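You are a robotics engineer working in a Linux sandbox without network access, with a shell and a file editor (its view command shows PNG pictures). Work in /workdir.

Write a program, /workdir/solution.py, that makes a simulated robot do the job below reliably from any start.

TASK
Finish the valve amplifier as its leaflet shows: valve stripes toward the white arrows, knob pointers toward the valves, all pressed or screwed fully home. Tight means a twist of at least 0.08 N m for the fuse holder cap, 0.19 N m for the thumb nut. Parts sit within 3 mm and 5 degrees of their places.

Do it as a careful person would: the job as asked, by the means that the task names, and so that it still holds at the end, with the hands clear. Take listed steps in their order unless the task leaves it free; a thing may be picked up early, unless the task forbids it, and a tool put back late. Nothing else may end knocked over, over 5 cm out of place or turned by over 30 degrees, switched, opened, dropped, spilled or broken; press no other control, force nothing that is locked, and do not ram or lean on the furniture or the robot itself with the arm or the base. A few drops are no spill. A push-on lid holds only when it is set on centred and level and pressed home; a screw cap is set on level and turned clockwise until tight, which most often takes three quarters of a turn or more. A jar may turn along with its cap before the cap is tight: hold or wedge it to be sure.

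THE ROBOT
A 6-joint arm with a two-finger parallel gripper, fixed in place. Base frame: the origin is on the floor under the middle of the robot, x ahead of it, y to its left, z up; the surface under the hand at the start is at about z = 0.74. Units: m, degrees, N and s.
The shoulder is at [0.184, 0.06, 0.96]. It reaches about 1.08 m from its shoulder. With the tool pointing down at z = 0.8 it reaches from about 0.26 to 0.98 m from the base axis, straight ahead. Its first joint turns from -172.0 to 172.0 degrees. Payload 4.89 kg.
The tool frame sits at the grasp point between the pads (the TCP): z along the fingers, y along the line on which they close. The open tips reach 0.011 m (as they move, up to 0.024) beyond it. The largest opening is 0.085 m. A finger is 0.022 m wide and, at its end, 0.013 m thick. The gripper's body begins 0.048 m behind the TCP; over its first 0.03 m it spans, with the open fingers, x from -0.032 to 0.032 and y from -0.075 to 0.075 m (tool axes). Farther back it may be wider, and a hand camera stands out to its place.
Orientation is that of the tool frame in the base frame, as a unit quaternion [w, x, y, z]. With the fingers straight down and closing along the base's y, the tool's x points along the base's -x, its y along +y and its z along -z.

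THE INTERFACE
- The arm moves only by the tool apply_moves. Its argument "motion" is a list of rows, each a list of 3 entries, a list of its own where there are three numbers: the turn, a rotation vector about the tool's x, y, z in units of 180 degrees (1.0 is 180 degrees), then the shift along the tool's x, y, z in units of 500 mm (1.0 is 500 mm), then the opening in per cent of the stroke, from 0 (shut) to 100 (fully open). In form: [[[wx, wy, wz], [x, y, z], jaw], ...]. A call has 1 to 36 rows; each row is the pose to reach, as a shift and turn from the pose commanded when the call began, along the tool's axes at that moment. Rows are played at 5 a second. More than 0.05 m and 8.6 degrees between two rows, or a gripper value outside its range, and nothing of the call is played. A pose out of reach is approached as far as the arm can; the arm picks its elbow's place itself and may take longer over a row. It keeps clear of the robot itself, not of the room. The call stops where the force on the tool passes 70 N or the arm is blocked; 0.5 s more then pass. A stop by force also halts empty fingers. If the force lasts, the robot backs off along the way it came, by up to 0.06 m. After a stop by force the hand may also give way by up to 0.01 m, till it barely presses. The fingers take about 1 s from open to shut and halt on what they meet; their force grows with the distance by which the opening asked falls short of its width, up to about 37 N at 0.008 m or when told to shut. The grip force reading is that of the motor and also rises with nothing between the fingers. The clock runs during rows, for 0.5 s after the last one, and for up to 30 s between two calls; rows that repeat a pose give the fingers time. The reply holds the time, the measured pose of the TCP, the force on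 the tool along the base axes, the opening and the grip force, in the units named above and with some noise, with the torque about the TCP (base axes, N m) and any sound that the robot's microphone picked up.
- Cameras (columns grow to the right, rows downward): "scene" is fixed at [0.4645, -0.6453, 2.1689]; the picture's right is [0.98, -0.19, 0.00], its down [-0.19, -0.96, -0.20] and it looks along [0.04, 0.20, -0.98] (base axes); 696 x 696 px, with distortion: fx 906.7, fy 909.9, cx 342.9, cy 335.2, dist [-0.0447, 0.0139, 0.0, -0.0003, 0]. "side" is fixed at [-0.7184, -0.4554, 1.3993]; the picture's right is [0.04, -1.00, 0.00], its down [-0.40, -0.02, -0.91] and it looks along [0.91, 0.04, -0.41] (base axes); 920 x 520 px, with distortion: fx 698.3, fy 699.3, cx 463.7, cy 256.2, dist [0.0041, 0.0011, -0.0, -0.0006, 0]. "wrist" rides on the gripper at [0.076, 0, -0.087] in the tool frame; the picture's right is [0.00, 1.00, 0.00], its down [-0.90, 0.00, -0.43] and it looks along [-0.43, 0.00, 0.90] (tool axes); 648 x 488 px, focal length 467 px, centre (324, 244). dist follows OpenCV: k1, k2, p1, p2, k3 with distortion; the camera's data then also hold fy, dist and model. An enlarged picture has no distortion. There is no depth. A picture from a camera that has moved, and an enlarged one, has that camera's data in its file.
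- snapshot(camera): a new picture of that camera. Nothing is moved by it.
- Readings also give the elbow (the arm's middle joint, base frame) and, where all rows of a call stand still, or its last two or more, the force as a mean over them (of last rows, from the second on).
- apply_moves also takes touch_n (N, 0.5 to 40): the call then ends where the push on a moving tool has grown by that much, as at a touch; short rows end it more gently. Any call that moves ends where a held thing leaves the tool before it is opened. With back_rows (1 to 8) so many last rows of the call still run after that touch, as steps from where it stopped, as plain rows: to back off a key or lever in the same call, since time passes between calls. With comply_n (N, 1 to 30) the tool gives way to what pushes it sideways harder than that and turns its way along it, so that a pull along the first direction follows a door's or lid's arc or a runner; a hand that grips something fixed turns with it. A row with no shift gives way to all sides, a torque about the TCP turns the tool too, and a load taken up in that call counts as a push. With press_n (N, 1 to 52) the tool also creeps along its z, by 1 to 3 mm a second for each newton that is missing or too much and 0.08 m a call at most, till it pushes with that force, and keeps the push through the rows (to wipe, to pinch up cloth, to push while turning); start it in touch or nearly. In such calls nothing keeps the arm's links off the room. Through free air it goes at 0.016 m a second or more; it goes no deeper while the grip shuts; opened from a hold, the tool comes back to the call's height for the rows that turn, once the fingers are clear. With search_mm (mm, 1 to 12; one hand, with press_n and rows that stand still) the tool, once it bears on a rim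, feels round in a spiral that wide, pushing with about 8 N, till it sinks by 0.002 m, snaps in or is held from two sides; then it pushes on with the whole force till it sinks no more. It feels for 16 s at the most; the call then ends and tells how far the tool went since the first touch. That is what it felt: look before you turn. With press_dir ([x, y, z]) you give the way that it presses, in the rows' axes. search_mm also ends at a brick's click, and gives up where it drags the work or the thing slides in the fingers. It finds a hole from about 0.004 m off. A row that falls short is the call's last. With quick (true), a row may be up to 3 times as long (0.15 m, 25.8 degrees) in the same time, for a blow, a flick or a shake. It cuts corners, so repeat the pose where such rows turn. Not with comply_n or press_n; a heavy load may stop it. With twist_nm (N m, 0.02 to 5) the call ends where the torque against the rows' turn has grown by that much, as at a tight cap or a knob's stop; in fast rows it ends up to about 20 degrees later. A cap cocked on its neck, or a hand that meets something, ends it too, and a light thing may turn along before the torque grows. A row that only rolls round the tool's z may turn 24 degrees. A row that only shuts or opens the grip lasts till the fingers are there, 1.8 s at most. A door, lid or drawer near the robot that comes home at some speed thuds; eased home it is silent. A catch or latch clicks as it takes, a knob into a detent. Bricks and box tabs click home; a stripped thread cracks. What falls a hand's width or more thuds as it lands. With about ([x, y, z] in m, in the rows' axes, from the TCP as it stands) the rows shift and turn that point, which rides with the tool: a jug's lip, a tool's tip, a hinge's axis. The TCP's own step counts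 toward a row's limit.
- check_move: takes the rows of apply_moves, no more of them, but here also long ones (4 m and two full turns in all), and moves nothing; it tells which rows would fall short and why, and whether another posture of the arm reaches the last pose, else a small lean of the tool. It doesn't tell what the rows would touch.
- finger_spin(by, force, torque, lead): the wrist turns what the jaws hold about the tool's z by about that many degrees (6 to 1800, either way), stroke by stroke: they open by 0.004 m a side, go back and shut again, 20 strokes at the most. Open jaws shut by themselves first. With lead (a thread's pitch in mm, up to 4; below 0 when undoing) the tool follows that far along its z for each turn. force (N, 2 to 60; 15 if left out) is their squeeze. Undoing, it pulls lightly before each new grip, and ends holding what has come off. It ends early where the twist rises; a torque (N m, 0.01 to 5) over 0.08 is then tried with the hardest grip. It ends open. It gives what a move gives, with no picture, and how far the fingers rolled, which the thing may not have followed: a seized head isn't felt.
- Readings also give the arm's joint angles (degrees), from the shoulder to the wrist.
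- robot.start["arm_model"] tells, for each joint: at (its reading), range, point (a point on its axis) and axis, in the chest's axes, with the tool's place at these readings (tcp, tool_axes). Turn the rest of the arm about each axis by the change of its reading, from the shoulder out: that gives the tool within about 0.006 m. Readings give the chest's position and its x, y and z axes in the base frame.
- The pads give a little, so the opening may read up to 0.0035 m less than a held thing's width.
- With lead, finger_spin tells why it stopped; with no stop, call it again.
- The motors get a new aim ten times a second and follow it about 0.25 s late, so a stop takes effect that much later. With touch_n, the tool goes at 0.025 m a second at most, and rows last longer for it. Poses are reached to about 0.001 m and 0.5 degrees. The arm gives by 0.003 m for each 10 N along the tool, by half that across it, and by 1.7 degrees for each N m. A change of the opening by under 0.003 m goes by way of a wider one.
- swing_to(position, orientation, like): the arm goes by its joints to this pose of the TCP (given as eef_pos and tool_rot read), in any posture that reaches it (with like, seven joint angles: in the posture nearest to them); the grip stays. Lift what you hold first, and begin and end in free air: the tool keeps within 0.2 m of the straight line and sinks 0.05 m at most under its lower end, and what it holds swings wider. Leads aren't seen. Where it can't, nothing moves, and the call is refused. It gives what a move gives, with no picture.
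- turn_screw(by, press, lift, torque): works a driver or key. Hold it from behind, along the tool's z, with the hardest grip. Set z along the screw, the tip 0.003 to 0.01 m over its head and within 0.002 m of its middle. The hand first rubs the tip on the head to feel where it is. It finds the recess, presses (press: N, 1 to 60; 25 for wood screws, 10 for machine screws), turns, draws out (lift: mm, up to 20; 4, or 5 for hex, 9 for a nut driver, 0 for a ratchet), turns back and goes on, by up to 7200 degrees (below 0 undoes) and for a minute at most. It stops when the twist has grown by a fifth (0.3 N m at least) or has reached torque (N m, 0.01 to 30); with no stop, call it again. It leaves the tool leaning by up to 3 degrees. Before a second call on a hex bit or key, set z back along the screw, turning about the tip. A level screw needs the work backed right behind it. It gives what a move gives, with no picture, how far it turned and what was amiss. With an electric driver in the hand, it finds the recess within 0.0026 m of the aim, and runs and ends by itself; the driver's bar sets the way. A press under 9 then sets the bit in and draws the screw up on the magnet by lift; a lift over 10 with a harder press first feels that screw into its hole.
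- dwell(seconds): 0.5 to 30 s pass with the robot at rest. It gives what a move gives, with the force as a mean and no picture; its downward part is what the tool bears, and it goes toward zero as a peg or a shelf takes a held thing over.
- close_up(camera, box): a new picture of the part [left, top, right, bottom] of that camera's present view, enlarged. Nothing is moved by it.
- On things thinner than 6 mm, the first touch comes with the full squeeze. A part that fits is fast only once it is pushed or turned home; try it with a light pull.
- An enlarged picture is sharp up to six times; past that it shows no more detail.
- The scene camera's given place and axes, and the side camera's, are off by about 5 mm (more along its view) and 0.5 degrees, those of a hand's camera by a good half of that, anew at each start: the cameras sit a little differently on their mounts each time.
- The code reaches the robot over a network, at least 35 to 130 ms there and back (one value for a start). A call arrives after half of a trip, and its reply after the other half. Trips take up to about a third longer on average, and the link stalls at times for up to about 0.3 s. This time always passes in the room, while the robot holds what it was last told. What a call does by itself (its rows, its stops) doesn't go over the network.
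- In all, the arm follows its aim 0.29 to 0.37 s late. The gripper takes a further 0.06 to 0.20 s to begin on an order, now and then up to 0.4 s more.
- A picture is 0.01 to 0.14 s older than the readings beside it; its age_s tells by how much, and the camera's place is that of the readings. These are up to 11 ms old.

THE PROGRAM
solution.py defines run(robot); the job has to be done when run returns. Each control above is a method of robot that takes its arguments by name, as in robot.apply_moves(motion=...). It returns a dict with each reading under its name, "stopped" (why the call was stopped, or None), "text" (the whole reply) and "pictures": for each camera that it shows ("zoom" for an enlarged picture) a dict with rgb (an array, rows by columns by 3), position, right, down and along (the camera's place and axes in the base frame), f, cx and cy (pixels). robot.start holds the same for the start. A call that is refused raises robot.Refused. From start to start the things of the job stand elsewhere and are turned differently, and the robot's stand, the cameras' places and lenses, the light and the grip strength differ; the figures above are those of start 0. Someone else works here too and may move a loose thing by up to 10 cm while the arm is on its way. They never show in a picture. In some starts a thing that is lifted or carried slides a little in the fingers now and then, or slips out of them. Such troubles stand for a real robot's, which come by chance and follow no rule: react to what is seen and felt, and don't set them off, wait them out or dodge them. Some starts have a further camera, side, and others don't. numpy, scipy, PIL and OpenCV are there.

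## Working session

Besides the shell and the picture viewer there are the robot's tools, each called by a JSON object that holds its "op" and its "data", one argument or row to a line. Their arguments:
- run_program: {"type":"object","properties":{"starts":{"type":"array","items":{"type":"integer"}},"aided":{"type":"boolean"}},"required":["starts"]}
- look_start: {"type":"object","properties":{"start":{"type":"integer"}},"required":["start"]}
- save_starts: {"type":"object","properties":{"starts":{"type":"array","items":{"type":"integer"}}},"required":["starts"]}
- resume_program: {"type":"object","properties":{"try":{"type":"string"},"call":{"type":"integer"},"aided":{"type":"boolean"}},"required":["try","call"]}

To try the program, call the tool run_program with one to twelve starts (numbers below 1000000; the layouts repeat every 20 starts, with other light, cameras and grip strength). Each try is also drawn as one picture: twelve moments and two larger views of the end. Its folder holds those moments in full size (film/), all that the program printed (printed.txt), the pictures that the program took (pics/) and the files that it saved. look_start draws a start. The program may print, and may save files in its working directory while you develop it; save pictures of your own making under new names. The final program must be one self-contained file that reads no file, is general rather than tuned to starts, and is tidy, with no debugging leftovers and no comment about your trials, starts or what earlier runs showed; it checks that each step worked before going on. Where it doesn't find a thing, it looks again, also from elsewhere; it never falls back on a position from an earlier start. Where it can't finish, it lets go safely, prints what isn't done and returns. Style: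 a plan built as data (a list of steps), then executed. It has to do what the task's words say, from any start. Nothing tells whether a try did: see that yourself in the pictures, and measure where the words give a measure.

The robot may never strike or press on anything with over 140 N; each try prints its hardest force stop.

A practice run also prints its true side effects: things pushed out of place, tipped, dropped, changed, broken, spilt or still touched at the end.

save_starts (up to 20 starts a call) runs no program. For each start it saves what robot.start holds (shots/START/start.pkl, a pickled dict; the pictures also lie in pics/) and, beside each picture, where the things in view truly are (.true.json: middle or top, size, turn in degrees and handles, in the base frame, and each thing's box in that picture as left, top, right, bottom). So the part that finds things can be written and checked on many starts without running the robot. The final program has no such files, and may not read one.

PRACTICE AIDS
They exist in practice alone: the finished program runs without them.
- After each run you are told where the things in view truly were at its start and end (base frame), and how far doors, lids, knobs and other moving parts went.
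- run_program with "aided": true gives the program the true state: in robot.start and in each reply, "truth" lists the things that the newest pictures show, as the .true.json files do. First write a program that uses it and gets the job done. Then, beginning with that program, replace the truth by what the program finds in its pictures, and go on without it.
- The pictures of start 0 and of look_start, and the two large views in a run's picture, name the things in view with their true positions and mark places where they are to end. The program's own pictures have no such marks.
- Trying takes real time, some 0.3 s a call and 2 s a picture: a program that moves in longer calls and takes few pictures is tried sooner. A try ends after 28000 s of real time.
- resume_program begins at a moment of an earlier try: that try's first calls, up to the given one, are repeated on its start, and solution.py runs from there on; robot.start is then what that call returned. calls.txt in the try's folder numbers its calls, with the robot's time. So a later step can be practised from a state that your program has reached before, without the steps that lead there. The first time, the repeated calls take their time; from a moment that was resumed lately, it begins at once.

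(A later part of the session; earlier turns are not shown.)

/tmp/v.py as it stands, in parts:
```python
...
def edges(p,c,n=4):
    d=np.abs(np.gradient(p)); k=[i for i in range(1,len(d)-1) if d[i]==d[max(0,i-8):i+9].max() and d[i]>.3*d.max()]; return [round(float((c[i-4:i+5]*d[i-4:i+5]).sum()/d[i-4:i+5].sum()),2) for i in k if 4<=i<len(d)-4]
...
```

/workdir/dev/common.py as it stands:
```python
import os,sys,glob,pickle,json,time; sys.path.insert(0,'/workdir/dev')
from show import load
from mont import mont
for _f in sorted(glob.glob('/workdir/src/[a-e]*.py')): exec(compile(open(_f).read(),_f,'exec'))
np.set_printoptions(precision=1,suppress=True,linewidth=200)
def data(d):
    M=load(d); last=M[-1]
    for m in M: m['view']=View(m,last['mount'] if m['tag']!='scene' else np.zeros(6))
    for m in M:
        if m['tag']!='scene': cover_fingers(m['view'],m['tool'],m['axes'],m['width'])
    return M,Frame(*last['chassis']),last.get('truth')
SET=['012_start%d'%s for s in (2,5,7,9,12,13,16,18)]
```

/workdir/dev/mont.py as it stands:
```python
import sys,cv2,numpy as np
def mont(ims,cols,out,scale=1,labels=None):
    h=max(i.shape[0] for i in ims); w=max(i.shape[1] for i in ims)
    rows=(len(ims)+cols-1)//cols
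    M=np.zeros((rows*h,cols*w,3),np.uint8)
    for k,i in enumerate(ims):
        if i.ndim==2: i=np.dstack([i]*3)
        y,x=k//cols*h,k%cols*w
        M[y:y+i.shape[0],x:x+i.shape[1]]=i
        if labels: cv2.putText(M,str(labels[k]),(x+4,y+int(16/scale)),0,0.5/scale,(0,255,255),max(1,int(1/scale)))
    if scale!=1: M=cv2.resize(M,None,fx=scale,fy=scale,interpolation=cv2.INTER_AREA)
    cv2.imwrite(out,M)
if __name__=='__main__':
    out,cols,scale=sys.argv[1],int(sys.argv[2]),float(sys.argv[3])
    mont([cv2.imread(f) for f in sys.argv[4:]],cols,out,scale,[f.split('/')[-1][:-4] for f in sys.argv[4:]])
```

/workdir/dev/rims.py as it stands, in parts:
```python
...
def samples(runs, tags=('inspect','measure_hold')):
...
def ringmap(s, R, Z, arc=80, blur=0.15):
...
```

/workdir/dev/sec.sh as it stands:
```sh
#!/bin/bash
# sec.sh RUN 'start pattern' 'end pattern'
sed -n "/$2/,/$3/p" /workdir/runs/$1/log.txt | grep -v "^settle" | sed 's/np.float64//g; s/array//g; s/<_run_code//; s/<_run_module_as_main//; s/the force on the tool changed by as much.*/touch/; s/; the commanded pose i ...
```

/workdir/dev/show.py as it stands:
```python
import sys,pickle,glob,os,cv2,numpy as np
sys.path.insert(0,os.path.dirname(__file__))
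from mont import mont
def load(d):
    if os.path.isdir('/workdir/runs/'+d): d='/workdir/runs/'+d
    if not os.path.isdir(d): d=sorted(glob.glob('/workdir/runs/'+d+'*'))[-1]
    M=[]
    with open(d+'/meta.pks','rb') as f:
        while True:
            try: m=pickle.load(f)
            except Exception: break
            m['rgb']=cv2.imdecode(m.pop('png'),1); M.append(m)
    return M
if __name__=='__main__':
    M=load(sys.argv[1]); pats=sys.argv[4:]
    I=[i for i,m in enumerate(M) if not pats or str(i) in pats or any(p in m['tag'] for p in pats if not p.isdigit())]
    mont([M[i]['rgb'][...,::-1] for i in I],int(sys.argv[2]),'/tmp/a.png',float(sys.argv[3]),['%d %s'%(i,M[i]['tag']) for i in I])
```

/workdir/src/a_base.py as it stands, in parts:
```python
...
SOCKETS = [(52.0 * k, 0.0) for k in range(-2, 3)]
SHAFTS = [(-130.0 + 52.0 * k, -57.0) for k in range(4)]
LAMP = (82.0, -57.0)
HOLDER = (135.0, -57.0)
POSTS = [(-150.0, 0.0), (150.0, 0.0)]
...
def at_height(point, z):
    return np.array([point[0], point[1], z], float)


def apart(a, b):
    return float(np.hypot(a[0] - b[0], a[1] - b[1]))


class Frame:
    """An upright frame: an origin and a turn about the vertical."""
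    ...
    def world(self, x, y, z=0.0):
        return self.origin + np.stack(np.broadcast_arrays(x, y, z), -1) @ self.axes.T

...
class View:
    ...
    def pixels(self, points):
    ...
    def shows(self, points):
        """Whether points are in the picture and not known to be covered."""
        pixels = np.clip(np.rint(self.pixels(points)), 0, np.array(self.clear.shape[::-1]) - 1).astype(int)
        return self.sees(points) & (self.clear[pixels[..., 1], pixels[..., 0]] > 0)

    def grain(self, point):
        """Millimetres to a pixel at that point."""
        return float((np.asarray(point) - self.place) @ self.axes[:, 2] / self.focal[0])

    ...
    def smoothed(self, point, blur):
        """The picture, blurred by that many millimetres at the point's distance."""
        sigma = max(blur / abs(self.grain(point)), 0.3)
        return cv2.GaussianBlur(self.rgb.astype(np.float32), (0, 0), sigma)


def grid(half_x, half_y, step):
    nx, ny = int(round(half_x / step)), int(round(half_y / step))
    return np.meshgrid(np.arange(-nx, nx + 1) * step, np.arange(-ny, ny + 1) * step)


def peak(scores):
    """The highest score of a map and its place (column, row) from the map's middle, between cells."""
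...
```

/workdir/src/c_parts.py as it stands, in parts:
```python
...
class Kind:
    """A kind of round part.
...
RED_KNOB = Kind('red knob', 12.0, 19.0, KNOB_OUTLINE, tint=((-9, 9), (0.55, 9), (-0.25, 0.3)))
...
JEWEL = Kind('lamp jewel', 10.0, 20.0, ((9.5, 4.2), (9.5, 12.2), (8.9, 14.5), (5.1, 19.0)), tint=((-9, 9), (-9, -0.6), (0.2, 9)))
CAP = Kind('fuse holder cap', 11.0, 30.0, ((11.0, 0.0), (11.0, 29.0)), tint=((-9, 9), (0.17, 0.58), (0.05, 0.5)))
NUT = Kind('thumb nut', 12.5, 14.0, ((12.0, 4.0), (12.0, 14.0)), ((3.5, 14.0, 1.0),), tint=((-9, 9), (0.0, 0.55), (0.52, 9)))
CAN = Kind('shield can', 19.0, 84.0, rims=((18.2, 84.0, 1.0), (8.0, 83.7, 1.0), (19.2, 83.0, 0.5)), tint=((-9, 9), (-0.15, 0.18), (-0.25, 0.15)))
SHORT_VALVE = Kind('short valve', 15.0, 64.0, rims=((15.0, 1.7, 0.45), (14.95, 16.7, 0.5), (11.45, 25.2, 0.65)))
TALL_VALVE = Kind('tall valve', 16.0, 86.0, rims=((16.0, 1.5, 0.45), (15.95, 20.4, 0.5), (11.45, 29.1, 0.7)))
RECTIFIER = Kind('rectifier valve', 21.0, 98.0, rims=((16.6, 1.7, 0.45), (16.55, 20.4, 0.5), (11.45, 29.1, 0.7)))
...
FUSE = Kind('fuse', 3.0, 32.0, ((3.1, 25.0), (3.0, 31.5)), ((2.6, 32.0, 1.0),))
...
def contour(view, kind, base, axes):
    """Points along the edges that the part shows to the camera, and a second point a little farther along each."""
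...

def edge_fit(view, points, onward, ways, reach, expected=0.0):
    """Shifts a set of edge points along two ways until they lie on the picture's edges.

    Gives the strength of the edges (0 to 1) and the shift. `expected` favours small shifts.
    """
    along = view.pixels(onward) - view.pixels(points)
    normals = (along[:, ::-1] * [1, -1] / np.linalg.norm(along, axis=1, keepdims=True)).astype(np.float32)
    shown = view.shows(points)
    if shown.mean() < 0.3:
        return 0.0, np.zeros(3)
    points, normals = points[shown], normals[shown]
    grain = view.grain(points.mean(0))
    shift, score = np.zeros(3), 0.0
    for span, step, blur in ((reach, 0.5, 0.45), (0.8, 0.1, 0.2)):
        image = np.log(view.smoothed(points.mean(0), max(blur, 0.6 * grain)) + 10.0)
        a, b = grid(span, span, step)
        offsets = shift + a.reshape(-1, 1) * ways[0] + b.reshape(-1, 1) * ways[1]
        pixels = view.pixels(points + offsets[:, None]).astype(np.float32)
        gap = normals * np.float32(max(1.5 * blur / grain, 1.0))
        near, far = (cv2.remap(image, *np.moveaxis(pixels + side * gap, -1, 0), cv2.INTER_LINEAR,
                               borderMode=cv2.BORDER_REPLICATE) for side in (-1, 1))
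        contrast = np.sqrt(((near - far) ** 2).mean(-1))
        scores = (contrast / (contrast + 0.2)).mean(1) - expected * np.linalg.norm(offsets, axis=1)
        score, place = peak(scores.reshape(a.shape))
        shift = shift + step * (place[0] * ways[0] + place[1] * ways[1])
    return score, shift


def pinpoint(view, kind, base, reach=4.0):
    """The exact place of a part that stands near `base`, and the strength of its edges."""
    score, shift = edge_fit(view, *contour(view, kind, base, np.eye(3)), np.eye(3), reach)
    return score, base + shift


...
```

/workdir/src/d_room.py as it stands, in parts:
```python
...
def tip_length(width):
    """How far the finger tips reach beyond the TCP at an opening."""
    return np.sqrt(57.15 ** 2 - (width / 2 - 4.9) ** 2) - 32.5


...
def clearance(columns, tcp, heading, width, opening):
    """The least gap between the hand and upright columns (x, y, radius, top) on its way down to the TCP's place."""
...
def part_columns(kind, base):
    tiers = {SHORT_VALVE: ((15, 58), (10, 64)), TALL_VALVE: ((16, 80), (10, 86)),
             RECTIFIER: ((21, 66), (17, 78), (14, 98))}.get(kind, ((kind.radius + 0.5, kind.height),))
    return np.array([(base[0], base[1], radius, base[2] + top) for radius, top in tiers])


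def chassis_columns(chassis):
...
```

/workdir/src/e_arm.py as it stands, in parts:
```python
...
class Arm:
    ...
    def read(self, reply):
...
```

View /tmp/a.png

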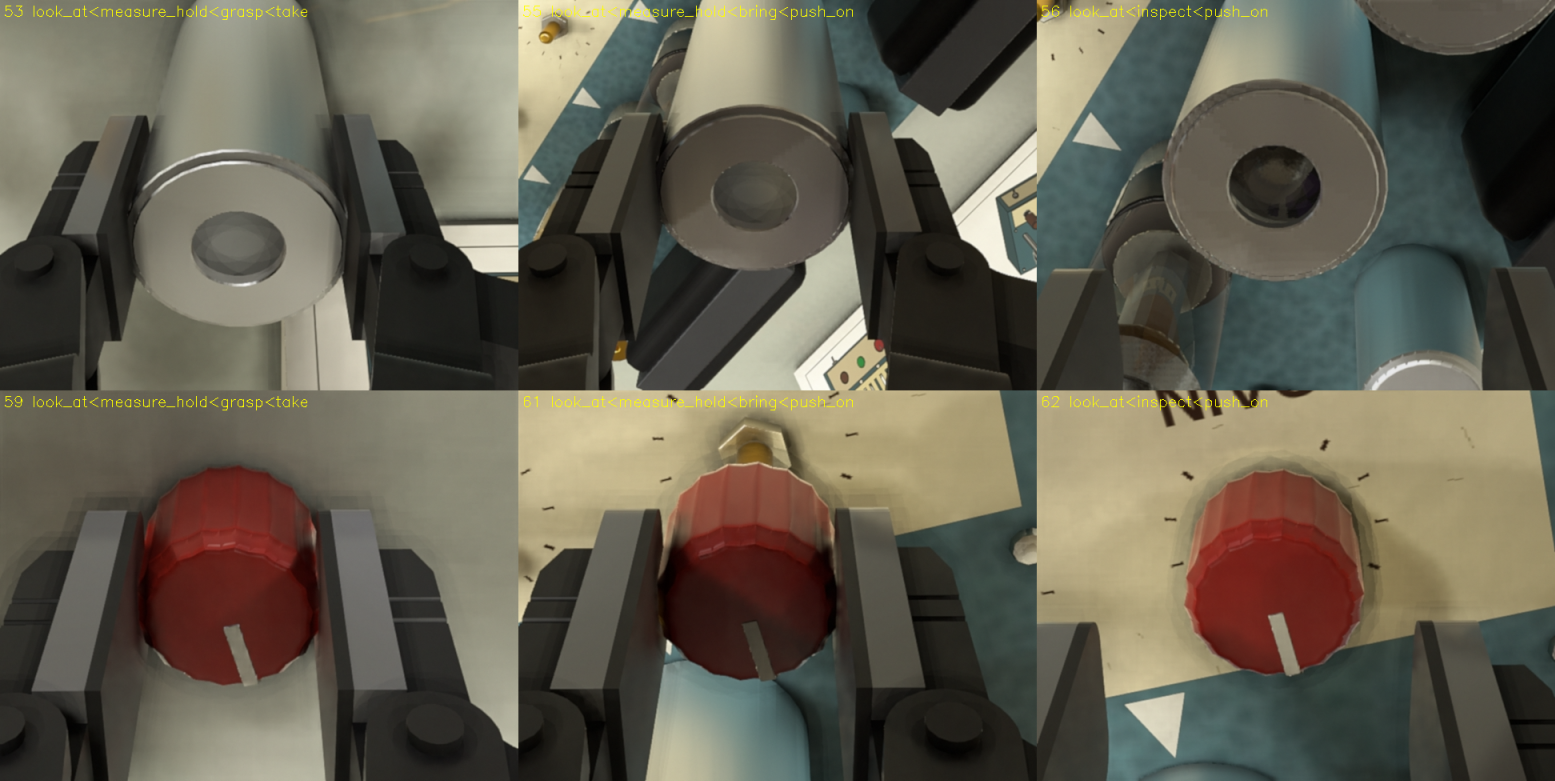

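View /tmp/b.png

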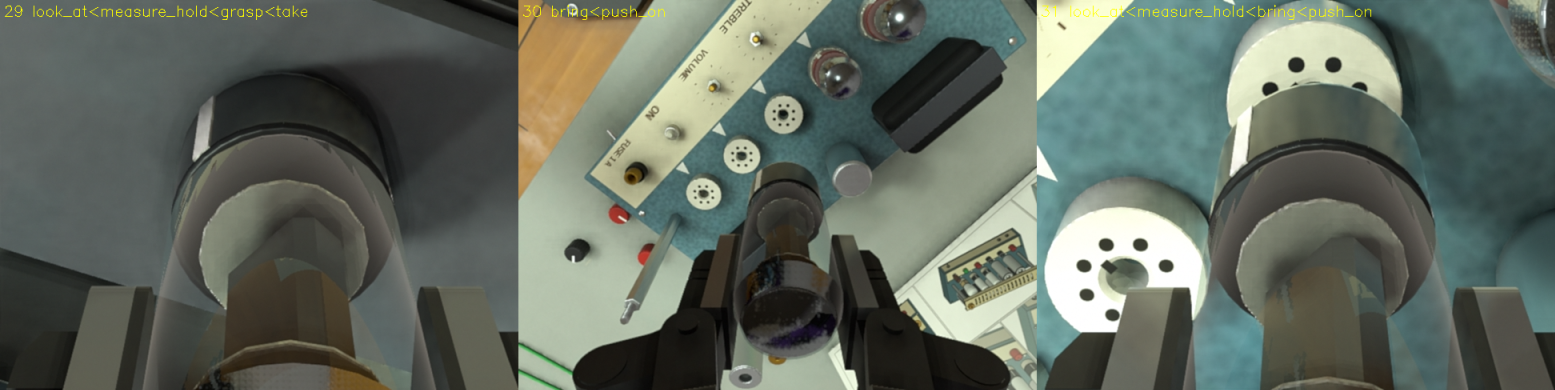

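```bash
cd /workdir; for s in 10 9; do dev/sec.sh 015_start$s "picture 29 " "picture 32 " 210; done;  dev/sec.sh 015_start0 "picture 53 " "picture 56 " 210
```

```text
  # picture 29 look_at<measure_hold<grasp<take
  * hold tall valve 0.62 [ -0.3   0.1 -73.9] [-0.2  0.  -0. ] | truth [-0.2 -0.1] top 0.1 yaw -159.0 tilt 0
  * mark 0.74 -134.80 -134.65
move<grasp<take t 175.7 [-244.1  -10.7  126.5] h -66.8 F [-0.4 -1.  -0.4] Tz 0.02 w 31.7 21.3 
travel<go<bring t 179.0 [  1.1  -0.7 303.5] h -45.0 F [-0.4  0.6 -0.9] Tz 0.02 w 31.7 21.5 
  # picture 30 bring<push_on
  * panel 0.68 [0.2 0.4 0. ]
travel<go<bring t 182.2 [ -0.2   0.5 176. ] h -45.0 F [-0.7 -1.2  0.1] Tz 0.03 w 31.1 21.7 
  # picture 31 look_at<measure_hold<bring<push_on
  * hold tall valve 0.53 [ -0.5   0.1 -73.9] [ 2.3  0.  -0. ] | truth [0.2 1. ] top 4.0 yaw -138.0 tilt 2
  * mark 0.62 -134.35 -134.80
  * room [11.2] -45.65
move<bring<push_on t 185.1 [ -1.9  -1.  166.9] h -45.6 F [-0.6 -0.2 -0.5] Tz -0.02 w 31.1 21.8 
feel<push_on t 194.2 [ -0.2  -0.3 146.9] h -45.6 F [-0.5 -0.1 13.6] Tz 0.02 w 31.1 22.1 ['heard: snap']
  * pushed tall valve [-0.  -1.3 -3.5] heard: snap
move<push_on t 195.2 [ -0.1  -0.5 146.9] h -45.6 F [ 1.7 -2.1 -3.5] Tz 0.02 w 31.1 21.5 
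set_jaw<let_go<push_on t 197.1 [ -0.2  -0.6 146.9] h -45.6 F [ 0.  -0.3  0.1] Tz -0.01 w 44.5 0.1 
move<push_on t 200.5 [ -1.2  -0.2 198.3] h -45.6 F [ 0.1  0.5 -0.2] Tz 0.02 w 44.5 0.0 
  # picture 32 look_at<inspect<push_on
  # picture 29 look_at<measure_hold<grasp<take
  * hold tall valve 0.63 [ -0.5   0.7 -73.9] [-0.1 -0.2  0. ] | truth [0.4 0.8] top 0.2 yaw -155.0 tilt 0
  * mark 0.72 -135.67 -135.17
move<grasp<take t 179.5 [-245.2  -36.2  127. ] h -65.9 F [ 0.9 -0.2 -0.3] Tz 0.02 w 31.5 28.2 
travel<go<bring t 182.8 [  0.8  -0.4 306.6] h -44.5 F [-0.5 -0.3 -0.1] Tz -0.02 w 31.2 28.9 
  # picture 30 bring<push_on
  * panel 0.71 [-0.   0.2  0. ]
travel<go<bring t 186.0 [  1.    0.8 175.9] h -44.3 F [ 0.   0.  -0.5] Tz 0.03 w 31.2 28.4 
  # picture 31 look_at<measure_hold<bring<push_on
  * hold tall valve 0.63 [ -0.6   0.4 -73.9] [ 0.8  0.1 -0. ] | truth [0.4 1.5] top 3.2 yaw -133.0 tilt 1
  * mark 0.66 -135.06 -135.67
  * room [10.8] -44.94
move<bring<push_on t 188.9 [  0.5  -0.6 166.8] h -44.8 F [-0.3 -0.2 -0.7] Tz -0.01 w 31.2 28.4 
feel<push_on t 195.8 [  0.7   0.3 147.4] h -44.8 F [ 0.6 -0.6  0.1] Tz 0.01 w 31.7 28.8 ['heard: snap', "stopped in row 29: touch
  * pushed tall valve [ 0.3 -1.  -3. ] heard: snap
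move<push_on t 196.8 [  0.5  -0.  147.4] h -44.9 F [ 0.6 -2.5  1.9] Tz 0.0 w 31.7 29.0 
set_jaw<let_go<push_on t 198.1 [ -0.3  -0.6 146.6] h -44.9 F [ 0.2 -0.6  1.1] Tz -0.01 w 43.8 0.2 
move<push_on t 201.7 [  0.1  -1.3 197.7] h -44.9 F [ 0.   0.7 -0.1] Tz 0.03 w 43.8 0.0 
  # picture 32 look_at<inspect<push_on
  # picture 53 look_at<measure_hold<grasp<take
  * hold shield can 0.55 [  0.4  -0.2 -81. ] [ 1.9  0.7 -0. ] | truth [-0.8 -0.3] top -0.4 yaw -129.0 tilt 0
move<grasp<take t 371.4 [213.9 135.   99.9] h -0.1 F [ 0.9 -0.6 -0.2] Tz 0.0 w 37.4 35.9 
travel<go<bring t 375.6 [-56.2  -3.5 297.5] h -54.8 F [-0.4 -0.6  0.1] Tz 0.01 w 37.4 36.4 
  # picture 54 bring<push_on
  * panel 0.67 [ 0.1 -0.1  0. ]
travel<go<bring t 378.6 [-54.3  -2.7 233.7] h -54.8 F [ 0.6  0.2 -0.1] Tz 0.0 w 37.4 35.8 
  # picture 55 look_at<measure_hold<bring<push_on
  * hold shield can 0.22 [  2.3   0.5 -81. ] [-3.5 -4.6  0. ] | truth [ 3.1 -4.1] top -14.1 yaw 177.0 tilt 0
  * room [9.6] -55.00
move<bring<push_on t 382.0 [-53.4   2.5 225.3] h -54.8 F [0.6 0.9 0.5] Tz -0.02 w 37.4 36.0 
feel<push_on t 395.9 [-54.1   3.3 166.4] h -54.8 F [ 0.3 -0.2  0.2] Tz -0.04 w 38.0 36.4 ["stopped in row 35: touch
feel<push_on t 397.4 [-52.9   3.4 166.1] h -54.8 F [-0.2  0.3  1.2] Tz 0.04 w 38.0 36.1 ["stopped in row 4: touch
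  * pushed shield can [-0.7  0.2 23.1] 
move<push_on t 398.4 [-53.3   4.2 166.3] h -55.3 F [-2.   1.4  0.7] Tz -0.03 w 38.0 36.1 
set_jaw<let_go<push_on t 400.0 [-52.8   4.8 166.2] h -55.3 F [-0.5  0.2  0.1] Tz -0.01 w 50.2 0.1 
move<push_on t 403.4 [-54.2   5.3 207.5] h -55.3 F [-0.3  0.   0.5] Tz 0.0 w 50.2 0.1 
  # picture 56 look_at<inspect<push_on
```

```bash
cd /workdir; cat > dev/t_nut.py <<'E'
exec(open('/workdir/dev/rims.py').read())
T=[];P=[]
for s in (0,1,2,4,6,8,9,10):
    M,ch,_=data('015_start%d'%s)
    first=[i for i,m in enumerate(M) if 'set_guard' in m['tag']][-1]
    for i,m in enumerate(M):
        if i>first and 'inspect<grasp' in m['tag']:
            far,near,held=M[i-1],m,M[i+1]
            T.append((far['view'],near['view'],held['view'],at_height(held['tool'],ch.origin[2])))
        if 'inspect<screw_nut' in m['tag'] and s not in (0,9,10):
            post=min(POSTS,key=lambda p:apart(ch.world(*p),m['tool'])); P.append(dict(view=m['view'],base=ch.world(*post,189)))
print(len(T),len(P))
def sc(v,k,base,cache={}):
    p,o=contour(v,k,base,np.eye(3))
    al=v.pixels(o)-v.pixels(p); n=al[:,::-1]*[1,-1]/np.linalg.norm(al,axis=1,keepdims=True)
    if id(v) not in cache: cache[id(v)]=np.log(v.smoothed(base,0.25)+10)
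    g=0.35/v.grain(base); px=v.pixels(p)
    a,b=(cv2.remap(cache[id(v)],*np.moveaxis((px+sd*g*n)[None].astype(np.float32),-1,0),cv2.INTER_LINEAR)[0] for sd in (-1,1))
    c=np.sqrt(((a-b)**2).mean(-1)); w=v.shows(p)
    return ((c/(c+0.2))*w).sum()/w.sum()
def kind(p): return Kind('n',12.5,14,((p[0],p[1]),(p[2],p[3])),((p[4],p[5],1.0),))
for x0 in ([12.7,4,12.7,14,3.4,14],[12.5,3,12.5,13,3.3,13.5]):
    r=minimize(lambda p:-np.mean([sc(s['view'],kind(p),s['base']) for s in P]),x0,method='Powell',options=dict(xtol=0.02,ftol=1e-3,direc=np.eye(6)*0.3)); print(r.x.round(2).tolist(),r.fun)
k=kind(r.x)
for K in (NUT,k):
    out=[]
    for far,near,held,b in T:
        f=[pinpoint(v,K,b,3) for v in (far,near,held)]
        out.append([x[0]*10 for x in f]+list((f[0][1]-f[1][1])[:2]@np.array([near.axes[:2,1]/np.linalg.norm(near.axes[:2,1]),near.axes[:2,0]]).T))
    print(np.mean(out,0),np.std(out,0))
    print(np.array([[pinpoint(s['view'],K,s['base'],3)[0]*10,*(pinpoint(s['view'],K,s['base'],3)[1]-s['base'])[:2]] for s in P]).T)
E
python3 dev/t_nut.py
```

```text
14 8
[12.39, 4.53, 12.62, 14.77, 3.23, 14.65] -0.633410593179556
[12.63, 5.19, 12.67, 14.62, 2.41, 12.85] -0.642716121673584
[ 5.7  4.7  5.3  0.4 -0.1] [0.2 0.2 0.2 0.3 0.4]
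[[ 4.4  4.8  4.9  4.8  4.9  4.3  4.9  4.6]
 [-0.1  0.7  0.7  0.8  0.3 -0.6  0.1  0.2]
 [-0.8 -0.4 -0.7 -0.4 -0.7 -0.8 -0.9 -1.2]]
[ 5.5  5.4  5.2  0.  -0.1] [0.2 0.1 0.1 0.7 0.4]
[[ 6.5  6.5  6.7  6.8  6.6  6.5  6.8  6.7]
 [-0.1  0.3  0.3  0.1  0.1 -0.5 -0.2  0. ]
 [-0.1  0.1  0.5 -0.1 -0.1  0.  -0.1 -0. ]]
```

```bash
cd /workdir; python3 - <<'E'
s=open('src/c_parts.py').read()
s=s.replace("CAP = Kind('fuse holder cap', 11.0, 30.0, ((11.0, 0.0), (11.0, 29.0)),","CAP = Kind('fuse holder cap', 11.0, 29.0, ((10.8, 0.9), (10.75, 27.85), (9.4, 29.0)),")
s=s.replace("NUT = Kind('thumb nut', 12.5, 14.0, ((12.0, 4.0), (12.0, 14.0)), ((3.5, 14.0, 1.0),),","NUT = Kind('thumb nut', 13.0, 15.0, ((12.65, 5.1), (12.65, 14.65)), ((3.25, 14.65, 1.0),),")
old=s[s.index("def edge_fit("):s.index("def pinpoint(")]
new='''def edge_fit(view, points, onward, ways, reach, doubt=(0.0, 0.0)):
    """Shifts a set of edge points along two ways until they lie on the picture's edges.

    Gives the strength of the edges (0 to 1) and the shift. `reach` is the farthest shift, one for both
    ways or one for each; `doubt` is the strength that each millimetre along a way has to gain.
    """
    along = view.pixels(onward) - view.pixels(points)
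    normals = (along[:, ::-1] * [1, -1] / np.linalg.norm(along, axis=1, keepdims=True)).astype(np.float32)
    shown = view.shows(points)
    if shown.mean() < 0.3:
        return 0.0, np.zeros(3)
    points, normals = points[shown], normals[shown]
    grain = view.grain(points.mean(0))

    def search(start, span, step, blur):
        image = np.log(view.smoothed(points.mean(0), max(blur, 0.6 * grain)) + 10.0)
        cells = np.stack(grid(*np.broadcast_to(span, 2), step), -1)
        shifts = start + cells.reshape(-1, 2)
        pixels = view.pixels(points + (shifts @ ways[:2])[:, None]).astype(np.float32)
        gap = normals * np.float32(max(1.5 * blur / grain, 1.0))
        near, far = (cv2.remap(image, *np.moveaxis(pixels + side * gap, -1, 0), cv2.INTER_LINEAR,
                               borderMode=cv2.BORDER_REPLICATE) for side in (-1, 1))
        contrast = np.sqrt(((near - far) ** 2).mean(-1))
        score, place = peak(((contrast / (contrast + 0.2)).mean(1) - abs(shifts) @ doubt).reshape(cells.shape[:2]))
        return score, start + step * place

    starts = (search(np.zeros(2), reach, 0.5, 0.45)[1], np.zeros(2))
    score, shift = max((search(start, 0.8, 0.1, 0.2) for start in starts), key=lambda found: found[0])
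    return score + abs(shift) @ doubt, shift @ ways[:2]


'''
s=s.replace(old,new)
open('src/c_parts.py','w').write(s)
E
cat > dev/t_hold.py <<'E'
exec(open('/workdir/dev/rims.py').read())
import collections
res=collections.defaultdict(list)
DO=[(0.0,0.0),(0.02,0.003),(0.04,0.003),(0.03,0.008)]
for run in sys.argv[1:]:
    prev=None
    for s in samples([os.path.basename(run)],('measure_hold',)):
        m=s['m']; ax=m['axes']*[-1,1,-1]; k=s['kind']; v=s['view']
        if 'grasp' in s['tag']:
            b=s['base'].copy(); b[:2]=m['tool'][:2]
            sc,sh=edge_fit(v,*contour(v,k,b,ax),ax.T[[0,1]],3.0)
            prev=(k,(b+sh-m['tool'])@ax,(s['base']-m['tool'])@ax)
            res[k.name+' grasp'].append(np.r_[10*sc,10*(prev[1]-prev[2])[:2]])
        elif prev and prev[0] is k:
            b=m['tool']+ax@prev[1]; true=(s['base']-m['tool'])@ax-prev[2]; row=[]
            for d in DO:
                sc,sh=edge_fit(v,*contour(v,k,b,ax),ax.T[[0,2]],(4,20),d); row+=list((sh@ax)[[0,2]])
            if abs(true).max()>1.3 or abs(np.array(row[2:])).max()>1.5: print(run[-8:],s['i'],k.name,true,np.array(row),round(sc,2))
            else: res[k.name].append(np.r_[10*sc,10*np.array(row)])
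            prev=None
for k,v in sorted(res.items()): print(k,len(v),np.mean(v,0),np.std(v,0),'min',np.min(v,0)[0].round(1))
E
python3 dev/t_hold.py runs/015_start*
```

```text
5_start0 55 shield can [ -0.6   0.6 -13.7] [ -0.6 -12.7   0.  -13.6   0.  -13.6  -0.  -13.6] 0.54
5_start0 61 red knob [ 1.4 -0.3 -1.6] [-0.4 -0.2 -0.  -0.7  0.  -0.7 -0.  -0.6] 0.61
5_start0 90 fuse [-0.2 -0.1  0.4] [-2.8 10.8 -0.  -6.9 -0.1 -6.9 -0.  -6.9] 0.51
_start10 31 tall valve [1.  0.3 3.9] [ 0.2  4.6  0.   5.  -0.   5.1  0.   5. ] 0.64
5_start2 55 shield can [-1.4 -0.2 -0.5] [ 0.  -0.2  0.  -0.2  0.  -0.2  0.  -0.2] 0.54
5_start2 95 fuse [-0.3  0.4 -0.2] [-1.7  8.   0.   6.   0.   6.  -0.   6. ] 0.55
5_start2 101 fuse holder cap [1.7 0.1 1.8] [ 4.7 -3.6  0.2  0.8  0.   1.   0.1  1. ] 0.43
5_start6 99 fuse holder cap [-1.5 -0.   1.9] [-4.2  4.4 -0.  -0.1 -0.  -0.1 -0.  -0.1] 0.49
5_start9 31 tall valve [0.2 0.5 3. ] [-0.2  2.4 -0.1  2.1 -0.1  2.2 -0.1  2.1] 0.66
fuse 6 [  5.4  -0.5 -15.2   0.2  -4.3   0.2  -4.2  -0.   -3.9] [ 0.5  7.7 16.4  0.3  3.6  0.3  3.6  0.2  3.2] min 4.3
fuse grasp 8 [ 6.5  2.9 -1.5] [0.2 2.9 4.8] min 6.2
fuse holder cap 4 [  6.7  12.6 -14.    7.5  -7.1   6.3  -5.5   6.5  -5.7] [0.3 7.4 9.3 5.1 4.2 4.  3.9 4.2 3.7] min 6.3
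fuse holder cap grasp 8 [  6.  -10.   -0.3] [0.2 2.8 3.7] min 5.7
lamp jewel 8 [ 7.   4.7 -6.7  0.5 -0.7  0.1 -0.2  0.3 -0.5] [ 0.2  9.9 13.1  0.9  2.3  0.1  2.4  0.5  2.1] min 6.6
lamp jewel grasp 8 [ 7.  -1.6 -1.1] [0.2 3.6 4.2] min 6.6
rectifier valve 8 [ 4.5 -0.7  1.  -0.  -0.2  0.  -0.3 -0.  -0. ] [ 0.2  3.4 10.8  0.7  6.3  0.3  5.9  0.4  5.6] min 4.1
rectifier valve grasp 8 [5.5 1.2 0.7] [0.1 2.1 3.3] min 5.2
red knob 31 [ 6.3  6.2 -5.7  3.8 -2.4  2.  -0.1  2.9 -1. ] [0.3 4.1 4.4 3.  3.5 2.5 3.6 2.6 2.9] min 4.9
red knob grasp 37 [ 6.3 -1.7  0.1] [0.5 3.6 4.1] min 4.0
shield can 12 [ 5.2 -0.4  0.9 -0.5  1.1 -0.   0.7  0.   0.6] [0.4 4.1 3.8 1.9 2.8 0.2 3.4 0.2 3.2] min 4.2
shield can grasp 14 [ 5.5 -0.7  0.9] [0.3 5.4 5.5] min 5.0
short valve 16 [ 6.1  2.1 -3.3  0.2  0.4  0.3  0.2  0.5 -0.1] [ 0.4  4.9 10.6  2.1  3.8  1.   3.9  1.4  3.1] min 5.2
short valve grasp 16 [ 6.  -1.9  1.3] [0.2 2.7 3.2] min 5.7
tall valve 14 [ 6.5  0.5 -0.5 -0.1  0.4  0.   0.1 -0.1  0.5] [0.6 3.2 6.3 0.8 3.9 0.2 4.6 0.8 3.5] min 4.7
tall valve grasp 16 [6.2 0.9 0.6] [0.2 4.  4.3] min 5.7
```

```bash
cd /workdir; python3 - <<'E'
exec(open('/workdir/dev/rims.py').read())
ims=[];tags=[]
for s in samples(['015_start%d'%k for k in (0,2,6,4)],('measure_hold',)):
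    if s['kind'] is FUSE:
        v=s['view']; im=v.rgb[...,::-1].copy()
        p,o=contour(v,FUSE,s['base'],np.eye(3))
        for q in v.pixels(p)[::3]: cv2.circle(im,tuple(np.rint(q).astype(int)),1,(0,0,255),-1)
        ims.append(im[40:440,170:480]); tags.append('%s %d'%(s['run'][4:],s['i']))
mont(ims,4,'/tmp/a.png',1.1,tags)
E
```

```text
(no output)
```

View /tmp/a.png

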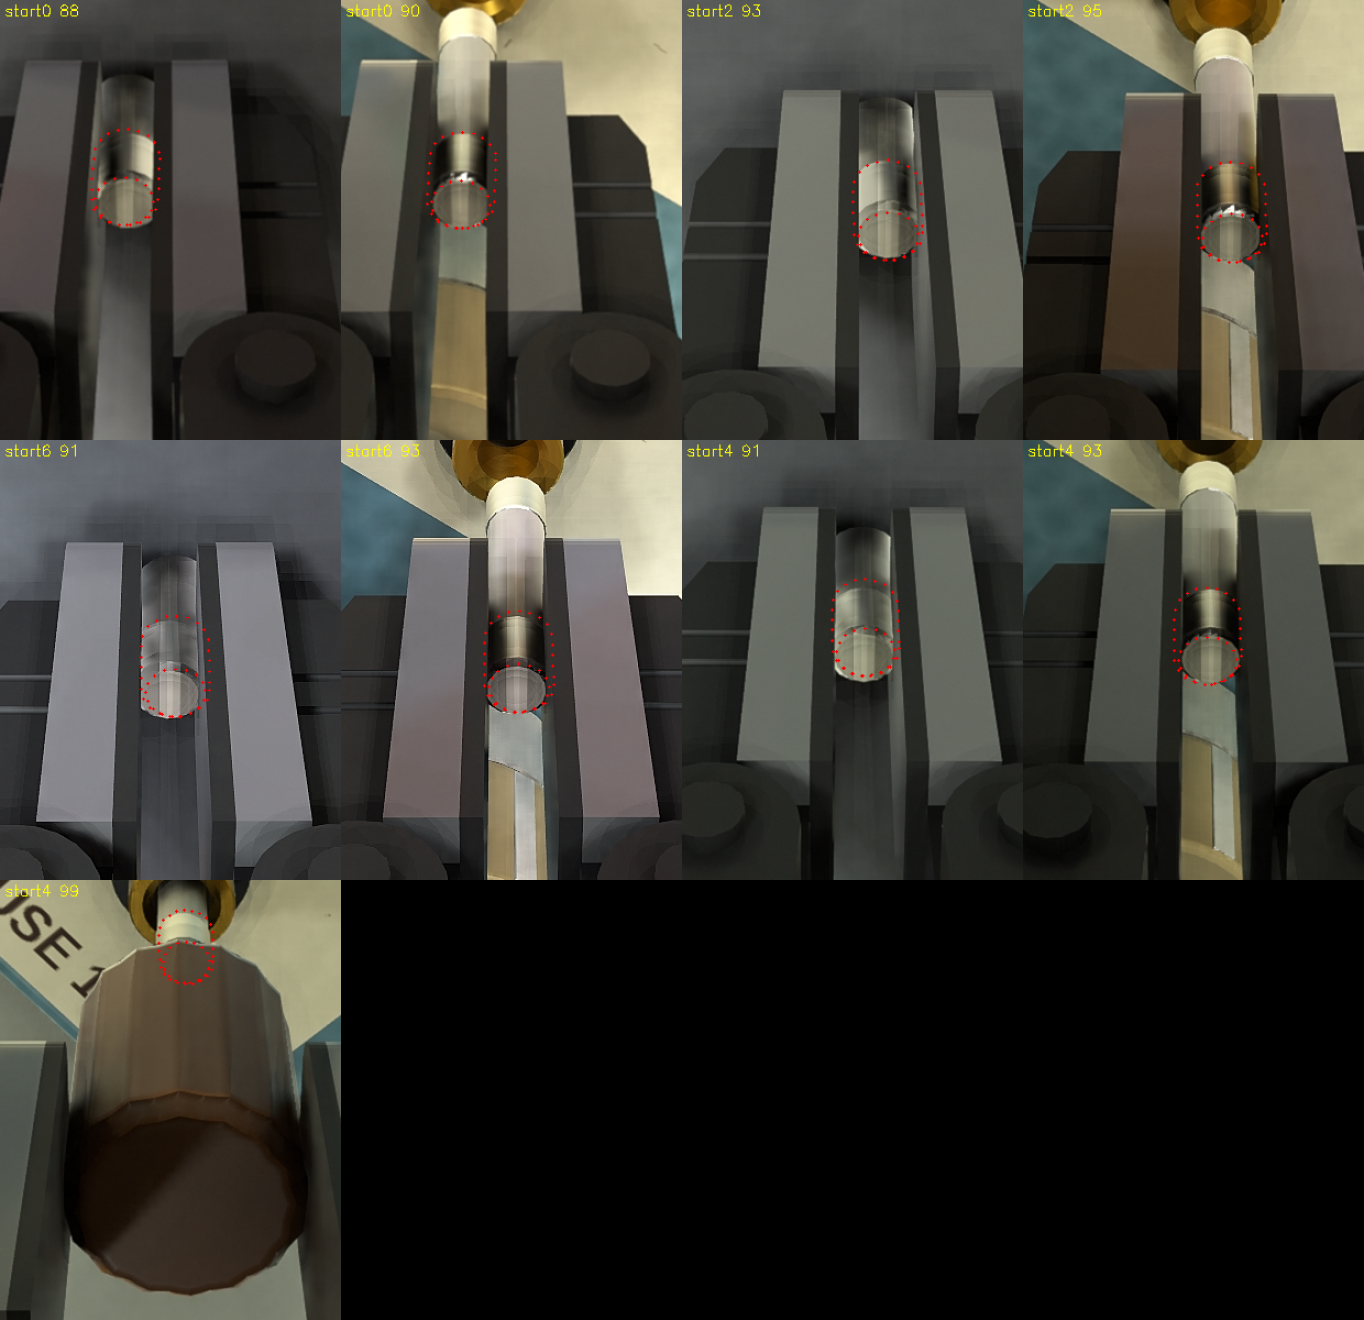

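```bash
cd /workdir; python3 - <<'E'
exec(open('/workdir/dev/rims.py').read())
import collections
S=samples(['015_start%d'%k for k in (0,1,2,4,6,8,9,10)],('measure_hold',))
Y=collections.defaultdict(list)
for s in S:
    m=s['m']; ax=m['axes']*[-1,1,-1]
    if s['truth']['tilt']<2 and (s['kind'] is not FUSE or m['width']<8): Y[s['kind'].name+' '+('grasp' if 'grasp' in s['tag'] else 'later')].append(((s['base']-m['tool'])@ax)[:2]*10)
for k,v in sorted(Y.items()): print(k,len(v),np.mean(v,0),np.std(v,0))
F=[s for s in S if s['kind'] is FUSE and 'bring' in s['tag'] and s['m']['width']<8]
for s in F:
    m=s['m']; ax=m['axes']*[-1,1,-1]; v=s['view']
    b=s['base']-ax[:,1]*((s['base']-m['tool'])@ax[:,1])
    s['base']=b+edge_fit(v,*contour(v,FUSE,b,ax),ax.T[[0,1]],(1,0.5))[1]
R=np.arange(2,3.6,0.1); Z=np.arange(-2,34,0.25)
m=np.mean([ringmap(s,R,Z,70) for s in F],0)
print([(round(R[c],1),Z[r],round(m[r,c],2)) for r,c in zip(*np.nonzero((m==ndimage.maximum_filter(m,7))&(m>0.3)))])
E
```

```text
fuse grasp 8 [-2.7  0.8] [3.9 3.2]
fuse holder cap grasp 8 [9.8 0.8] [8.4 2.8]
fuse holder cap later 4 [12.4  2.6] [2.7 2.7]
fuse later 8 [-2.9  0.1] [3.7 1.9]
lamp jewel grasp 8 [3.2 1.6] [4.5 4.7]
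lamp jewel later 8 [-1.4 -0.2] [4.  2.1]
rectifier valve grasp 8 [-4.8  8. ] [3.2 3.1]
rectifier valve later 8 [-1.8 10.1] [4.9 1.7]
red knob grasp 37 [2.2 0.5] [4.3 3.7]
red knob later 32 [ 1.2 -1.2] [4.  3.2]
shield can grasp 14 [ 1.2 -0.4] [9.2 3.8]
shield can later 14 [-0.1  0.3] [8.8 3.1]
short valve grasp 16 [ 0.2 -1.2] [4.1 2.6]
short valve later 16 [-1.3  1.5] [5.1 3.6]
tall valve grasp 16 [-0.6  1.6] [6.5 3.3]
tall valve later 15 [0.6 2.4] [6.2 3.6]
[(np.float64(2.9), np.float64(-0.25), np.float64(0.76)), (np.float64(2.8), np.float64(6.25), np.float64(0.33)), (np.float64(3.1), np.float64(15.0), np.float64(0.3)), (np.float64(3.0), np.float64(17.75), np.float64(0.31)), (np.float64(2.9), np.float64(21.75), np.float64(0.31)), (np.float64(2.8), np.float64(25.0), np.float64(0.55)), (np.float64(2.6), np.float64(31.75), np.float64(0.7))]
```

```bash
cd /workdir; python3 - <<'E'
exec(open('/workdir/dev/common.py').read())
ch=Frame((0,0,0),0)
fit=[(SHORT_VALVE,SOCKETS[0],76.5),(SHORT_VALVE,SOCKETS[1],76.5),(TALL_VALVE,SOCKETS[2],76.5),(TALL_VALVE,SOCKETS[3],76.5),(RECTIFIER,SOCKETS[4],76.5),(CAN,SOCKETS[0],62),(CAN,SOCKETS[1],62)]+[(RED_KNOB,s,65.5) for s in SHAFTS]+[(JEWEL,LAMP,62),(FUSE,HOLDER,65),(CAP,HOLDER,72)]
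W={SHORT_VALVE:28,CAN:38,RED_KNOB:24,JEWEL:20,FUSE:6,CAP:22,TALL_VALVE:32,RECTIFIER:42}
T={CAN:(58,48),RED_KNOB:(9,6,3),JEWEL:(6,3),FUSE:(21,18),CAP:(19,12,6)}
H=np.arange(-180,180,15)
print(' '*22,' '.join('%4d'%h for h in H))
for n,(k,s,z) in enumerate(fit):
    if k not in T: continue
    cols=np.vstack([chassis_columns(ch)]+[part_columns(a,np.array([*b,c])) for a,b,c in fit[:n]])
    cols=cols[(np.hypot(*(cols[:,:2]-s).T)>12)|(cols[:,2]==0)]
    for t in T[k]:
        tcp=np.array([*s,z+t+tip_length(W[k])])
        print('%-12s %4d t%2d'%(k.name[:12],s[0],t),' '.join('%4d'%clearance(cols,tcp,90+h,W[k],W[k]+12) for h in H))
E
```

```text
                       -180 -165 -150 -135 -120 -105  -90  -75  -60  -45  -30  -15    0   15   30   45   60   75   90  105  120  135  150  165
shield can   -104 t58  -20   -9    0    0    6    8    9    8    6    0    0   -9  -20   -9   -1    0    6    8    9    8    6    0    0   -9
shield can   -104 t48  -20  -12    0   -1    3    7    7    7    3   -1    0  -12  -20  -12   -1   -1    3    7    9    7    3   -1    0  -12
shield can    -52 t58  -11  -12   -2    4   10    8    9    8    8    4   -2  -12  -11  -12   -3    4   10    8    9    8    8    4   -2  -12
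shield can    -52 t48  -14  -12   -6    3   10    7    7    7    8    3   -6  -12  -14  -12   -6    3   10    7    9    7    8    3   -6  -12
red knob     -130 t 9   -3  -15   -9  -13  -13  -13  -11  -19  -12    2    9    6   -4    0   -1  -13  -13  -13  -11  -19  -12    2    9    7
red knob     -130 t 6   -3  -15  -11  -15  -16  -16  -11  -19  -12    2    9    6   -4    0   -1  -15  -16  -16  -11  -19  -12    2    9    7
red knob     -130 t 3   -3  -15  -11  -15  -19  -19  -11  -19  -12    2    6    6   -4    0   -1  -15  -19  -19  -11  -19  -12    2    6    6
red knob      -78 t 9    7    4   -1  -13  -13  -13  -11  -13  -13  -13   -1    4    7    4   -1  -13  -13  -13  -11  -13  -13  -13   -1    4
red knob      -78 t 6    7    1   -1  -15  -16  -16  -11  -16  -16  -15   -1    1    7    1   -1  -15  -16  -16  -11  -16  -16  -15   -1    1
red knob      -78 t 3    6    0   -1  -15  -19  -19  -11  -19  -19  -15   -1    0    6    0   -1  -15  -19  -19  -11  -19  -19  -15   -1    0
red knob      -26 t 9    7    3    2  -12  -23  -23  -11  -13  -13  -13   -1    3    7    3    2  -12  -23  -23  -11  -13  -13  -13   -1    3
red knob      -26 t 6    7    3    2  -12  -26  -23  -11  -16  -16  -15   -1    1    7    3    2  -12  -26  -23  -11  -16  -16  -15   -1    1
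red knob      -26 t 3    6    3    2  -12  -28  -23  -11  -19  -19  -15   -1    0    6    3    2  -12  -28  -23  -11  -19  -19  -15   -1    0
red knob       26 t 9    8    1    0  -12  -23  -23   -8  -23  -23  -12    1    3    8    1    0  -12  -23  -23   -8  -23  -23  -12    1    3
red knob       26 t 6    8    1    0  -12  -26  -23   -8  -23  -26  -12    1    3    8    1    0  -12  -26  -23   -8  -23  -26  -12    1    3
red knob       26 t 3    6    1    0  -12  -28  -23   -8  -23  -28  -12    1    3    6    1    0  -12  -28  -23   -8  -23  -28  -12    1    3
lamp jewel     82 t 6   -4    0    0  -14  -25  -28  -16  -19  -26  -14    0    0    0    0    0  -14  -25  -28  -16  -19  -26  -15   -4   -4
lamp jewel     82 t 3   -7   -1   -1  -14  -25  -28  -17  -19  -26  -14   -3   -3   -3   -1   -1  -14  -25  -28  -17  -19  -26  -15   -7   -7
fuse          135 t21   -4    6    6    5   -8  -22   -9  -16  -24  -13   -1    0   -1    4    6    5   -8  -22   -9  -16  -24  -13   -4  -14
fuse          135 t18   -4    6    6    5   -8  -22   -9  -16  -24  -13   -1    0   -1    3    6    5   -8  -22   -9  -16  -24  -13   -4  -17
fuse holder   135 t19   -4    7    9    5   -8  -22   -9  -16  -24  -13   -1    0   -1    4    9    5   -8  -22   -9  -16  -24  -13   -4   -9
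fuse holder   135 t12   -4    6    6    5   -8  -22   -9  -16  -24  -13   -1    0   -1    4    6    5   -8  -22   -9  -16  -24  -13   -4  -16
fuse holder   135 t 6   -5    5    5    5   -8  -22   -9  -18  -24  -16   -5   -1   -1    1    6    5   -8  -22   -9  -18  -24  -16   -5  -19
```

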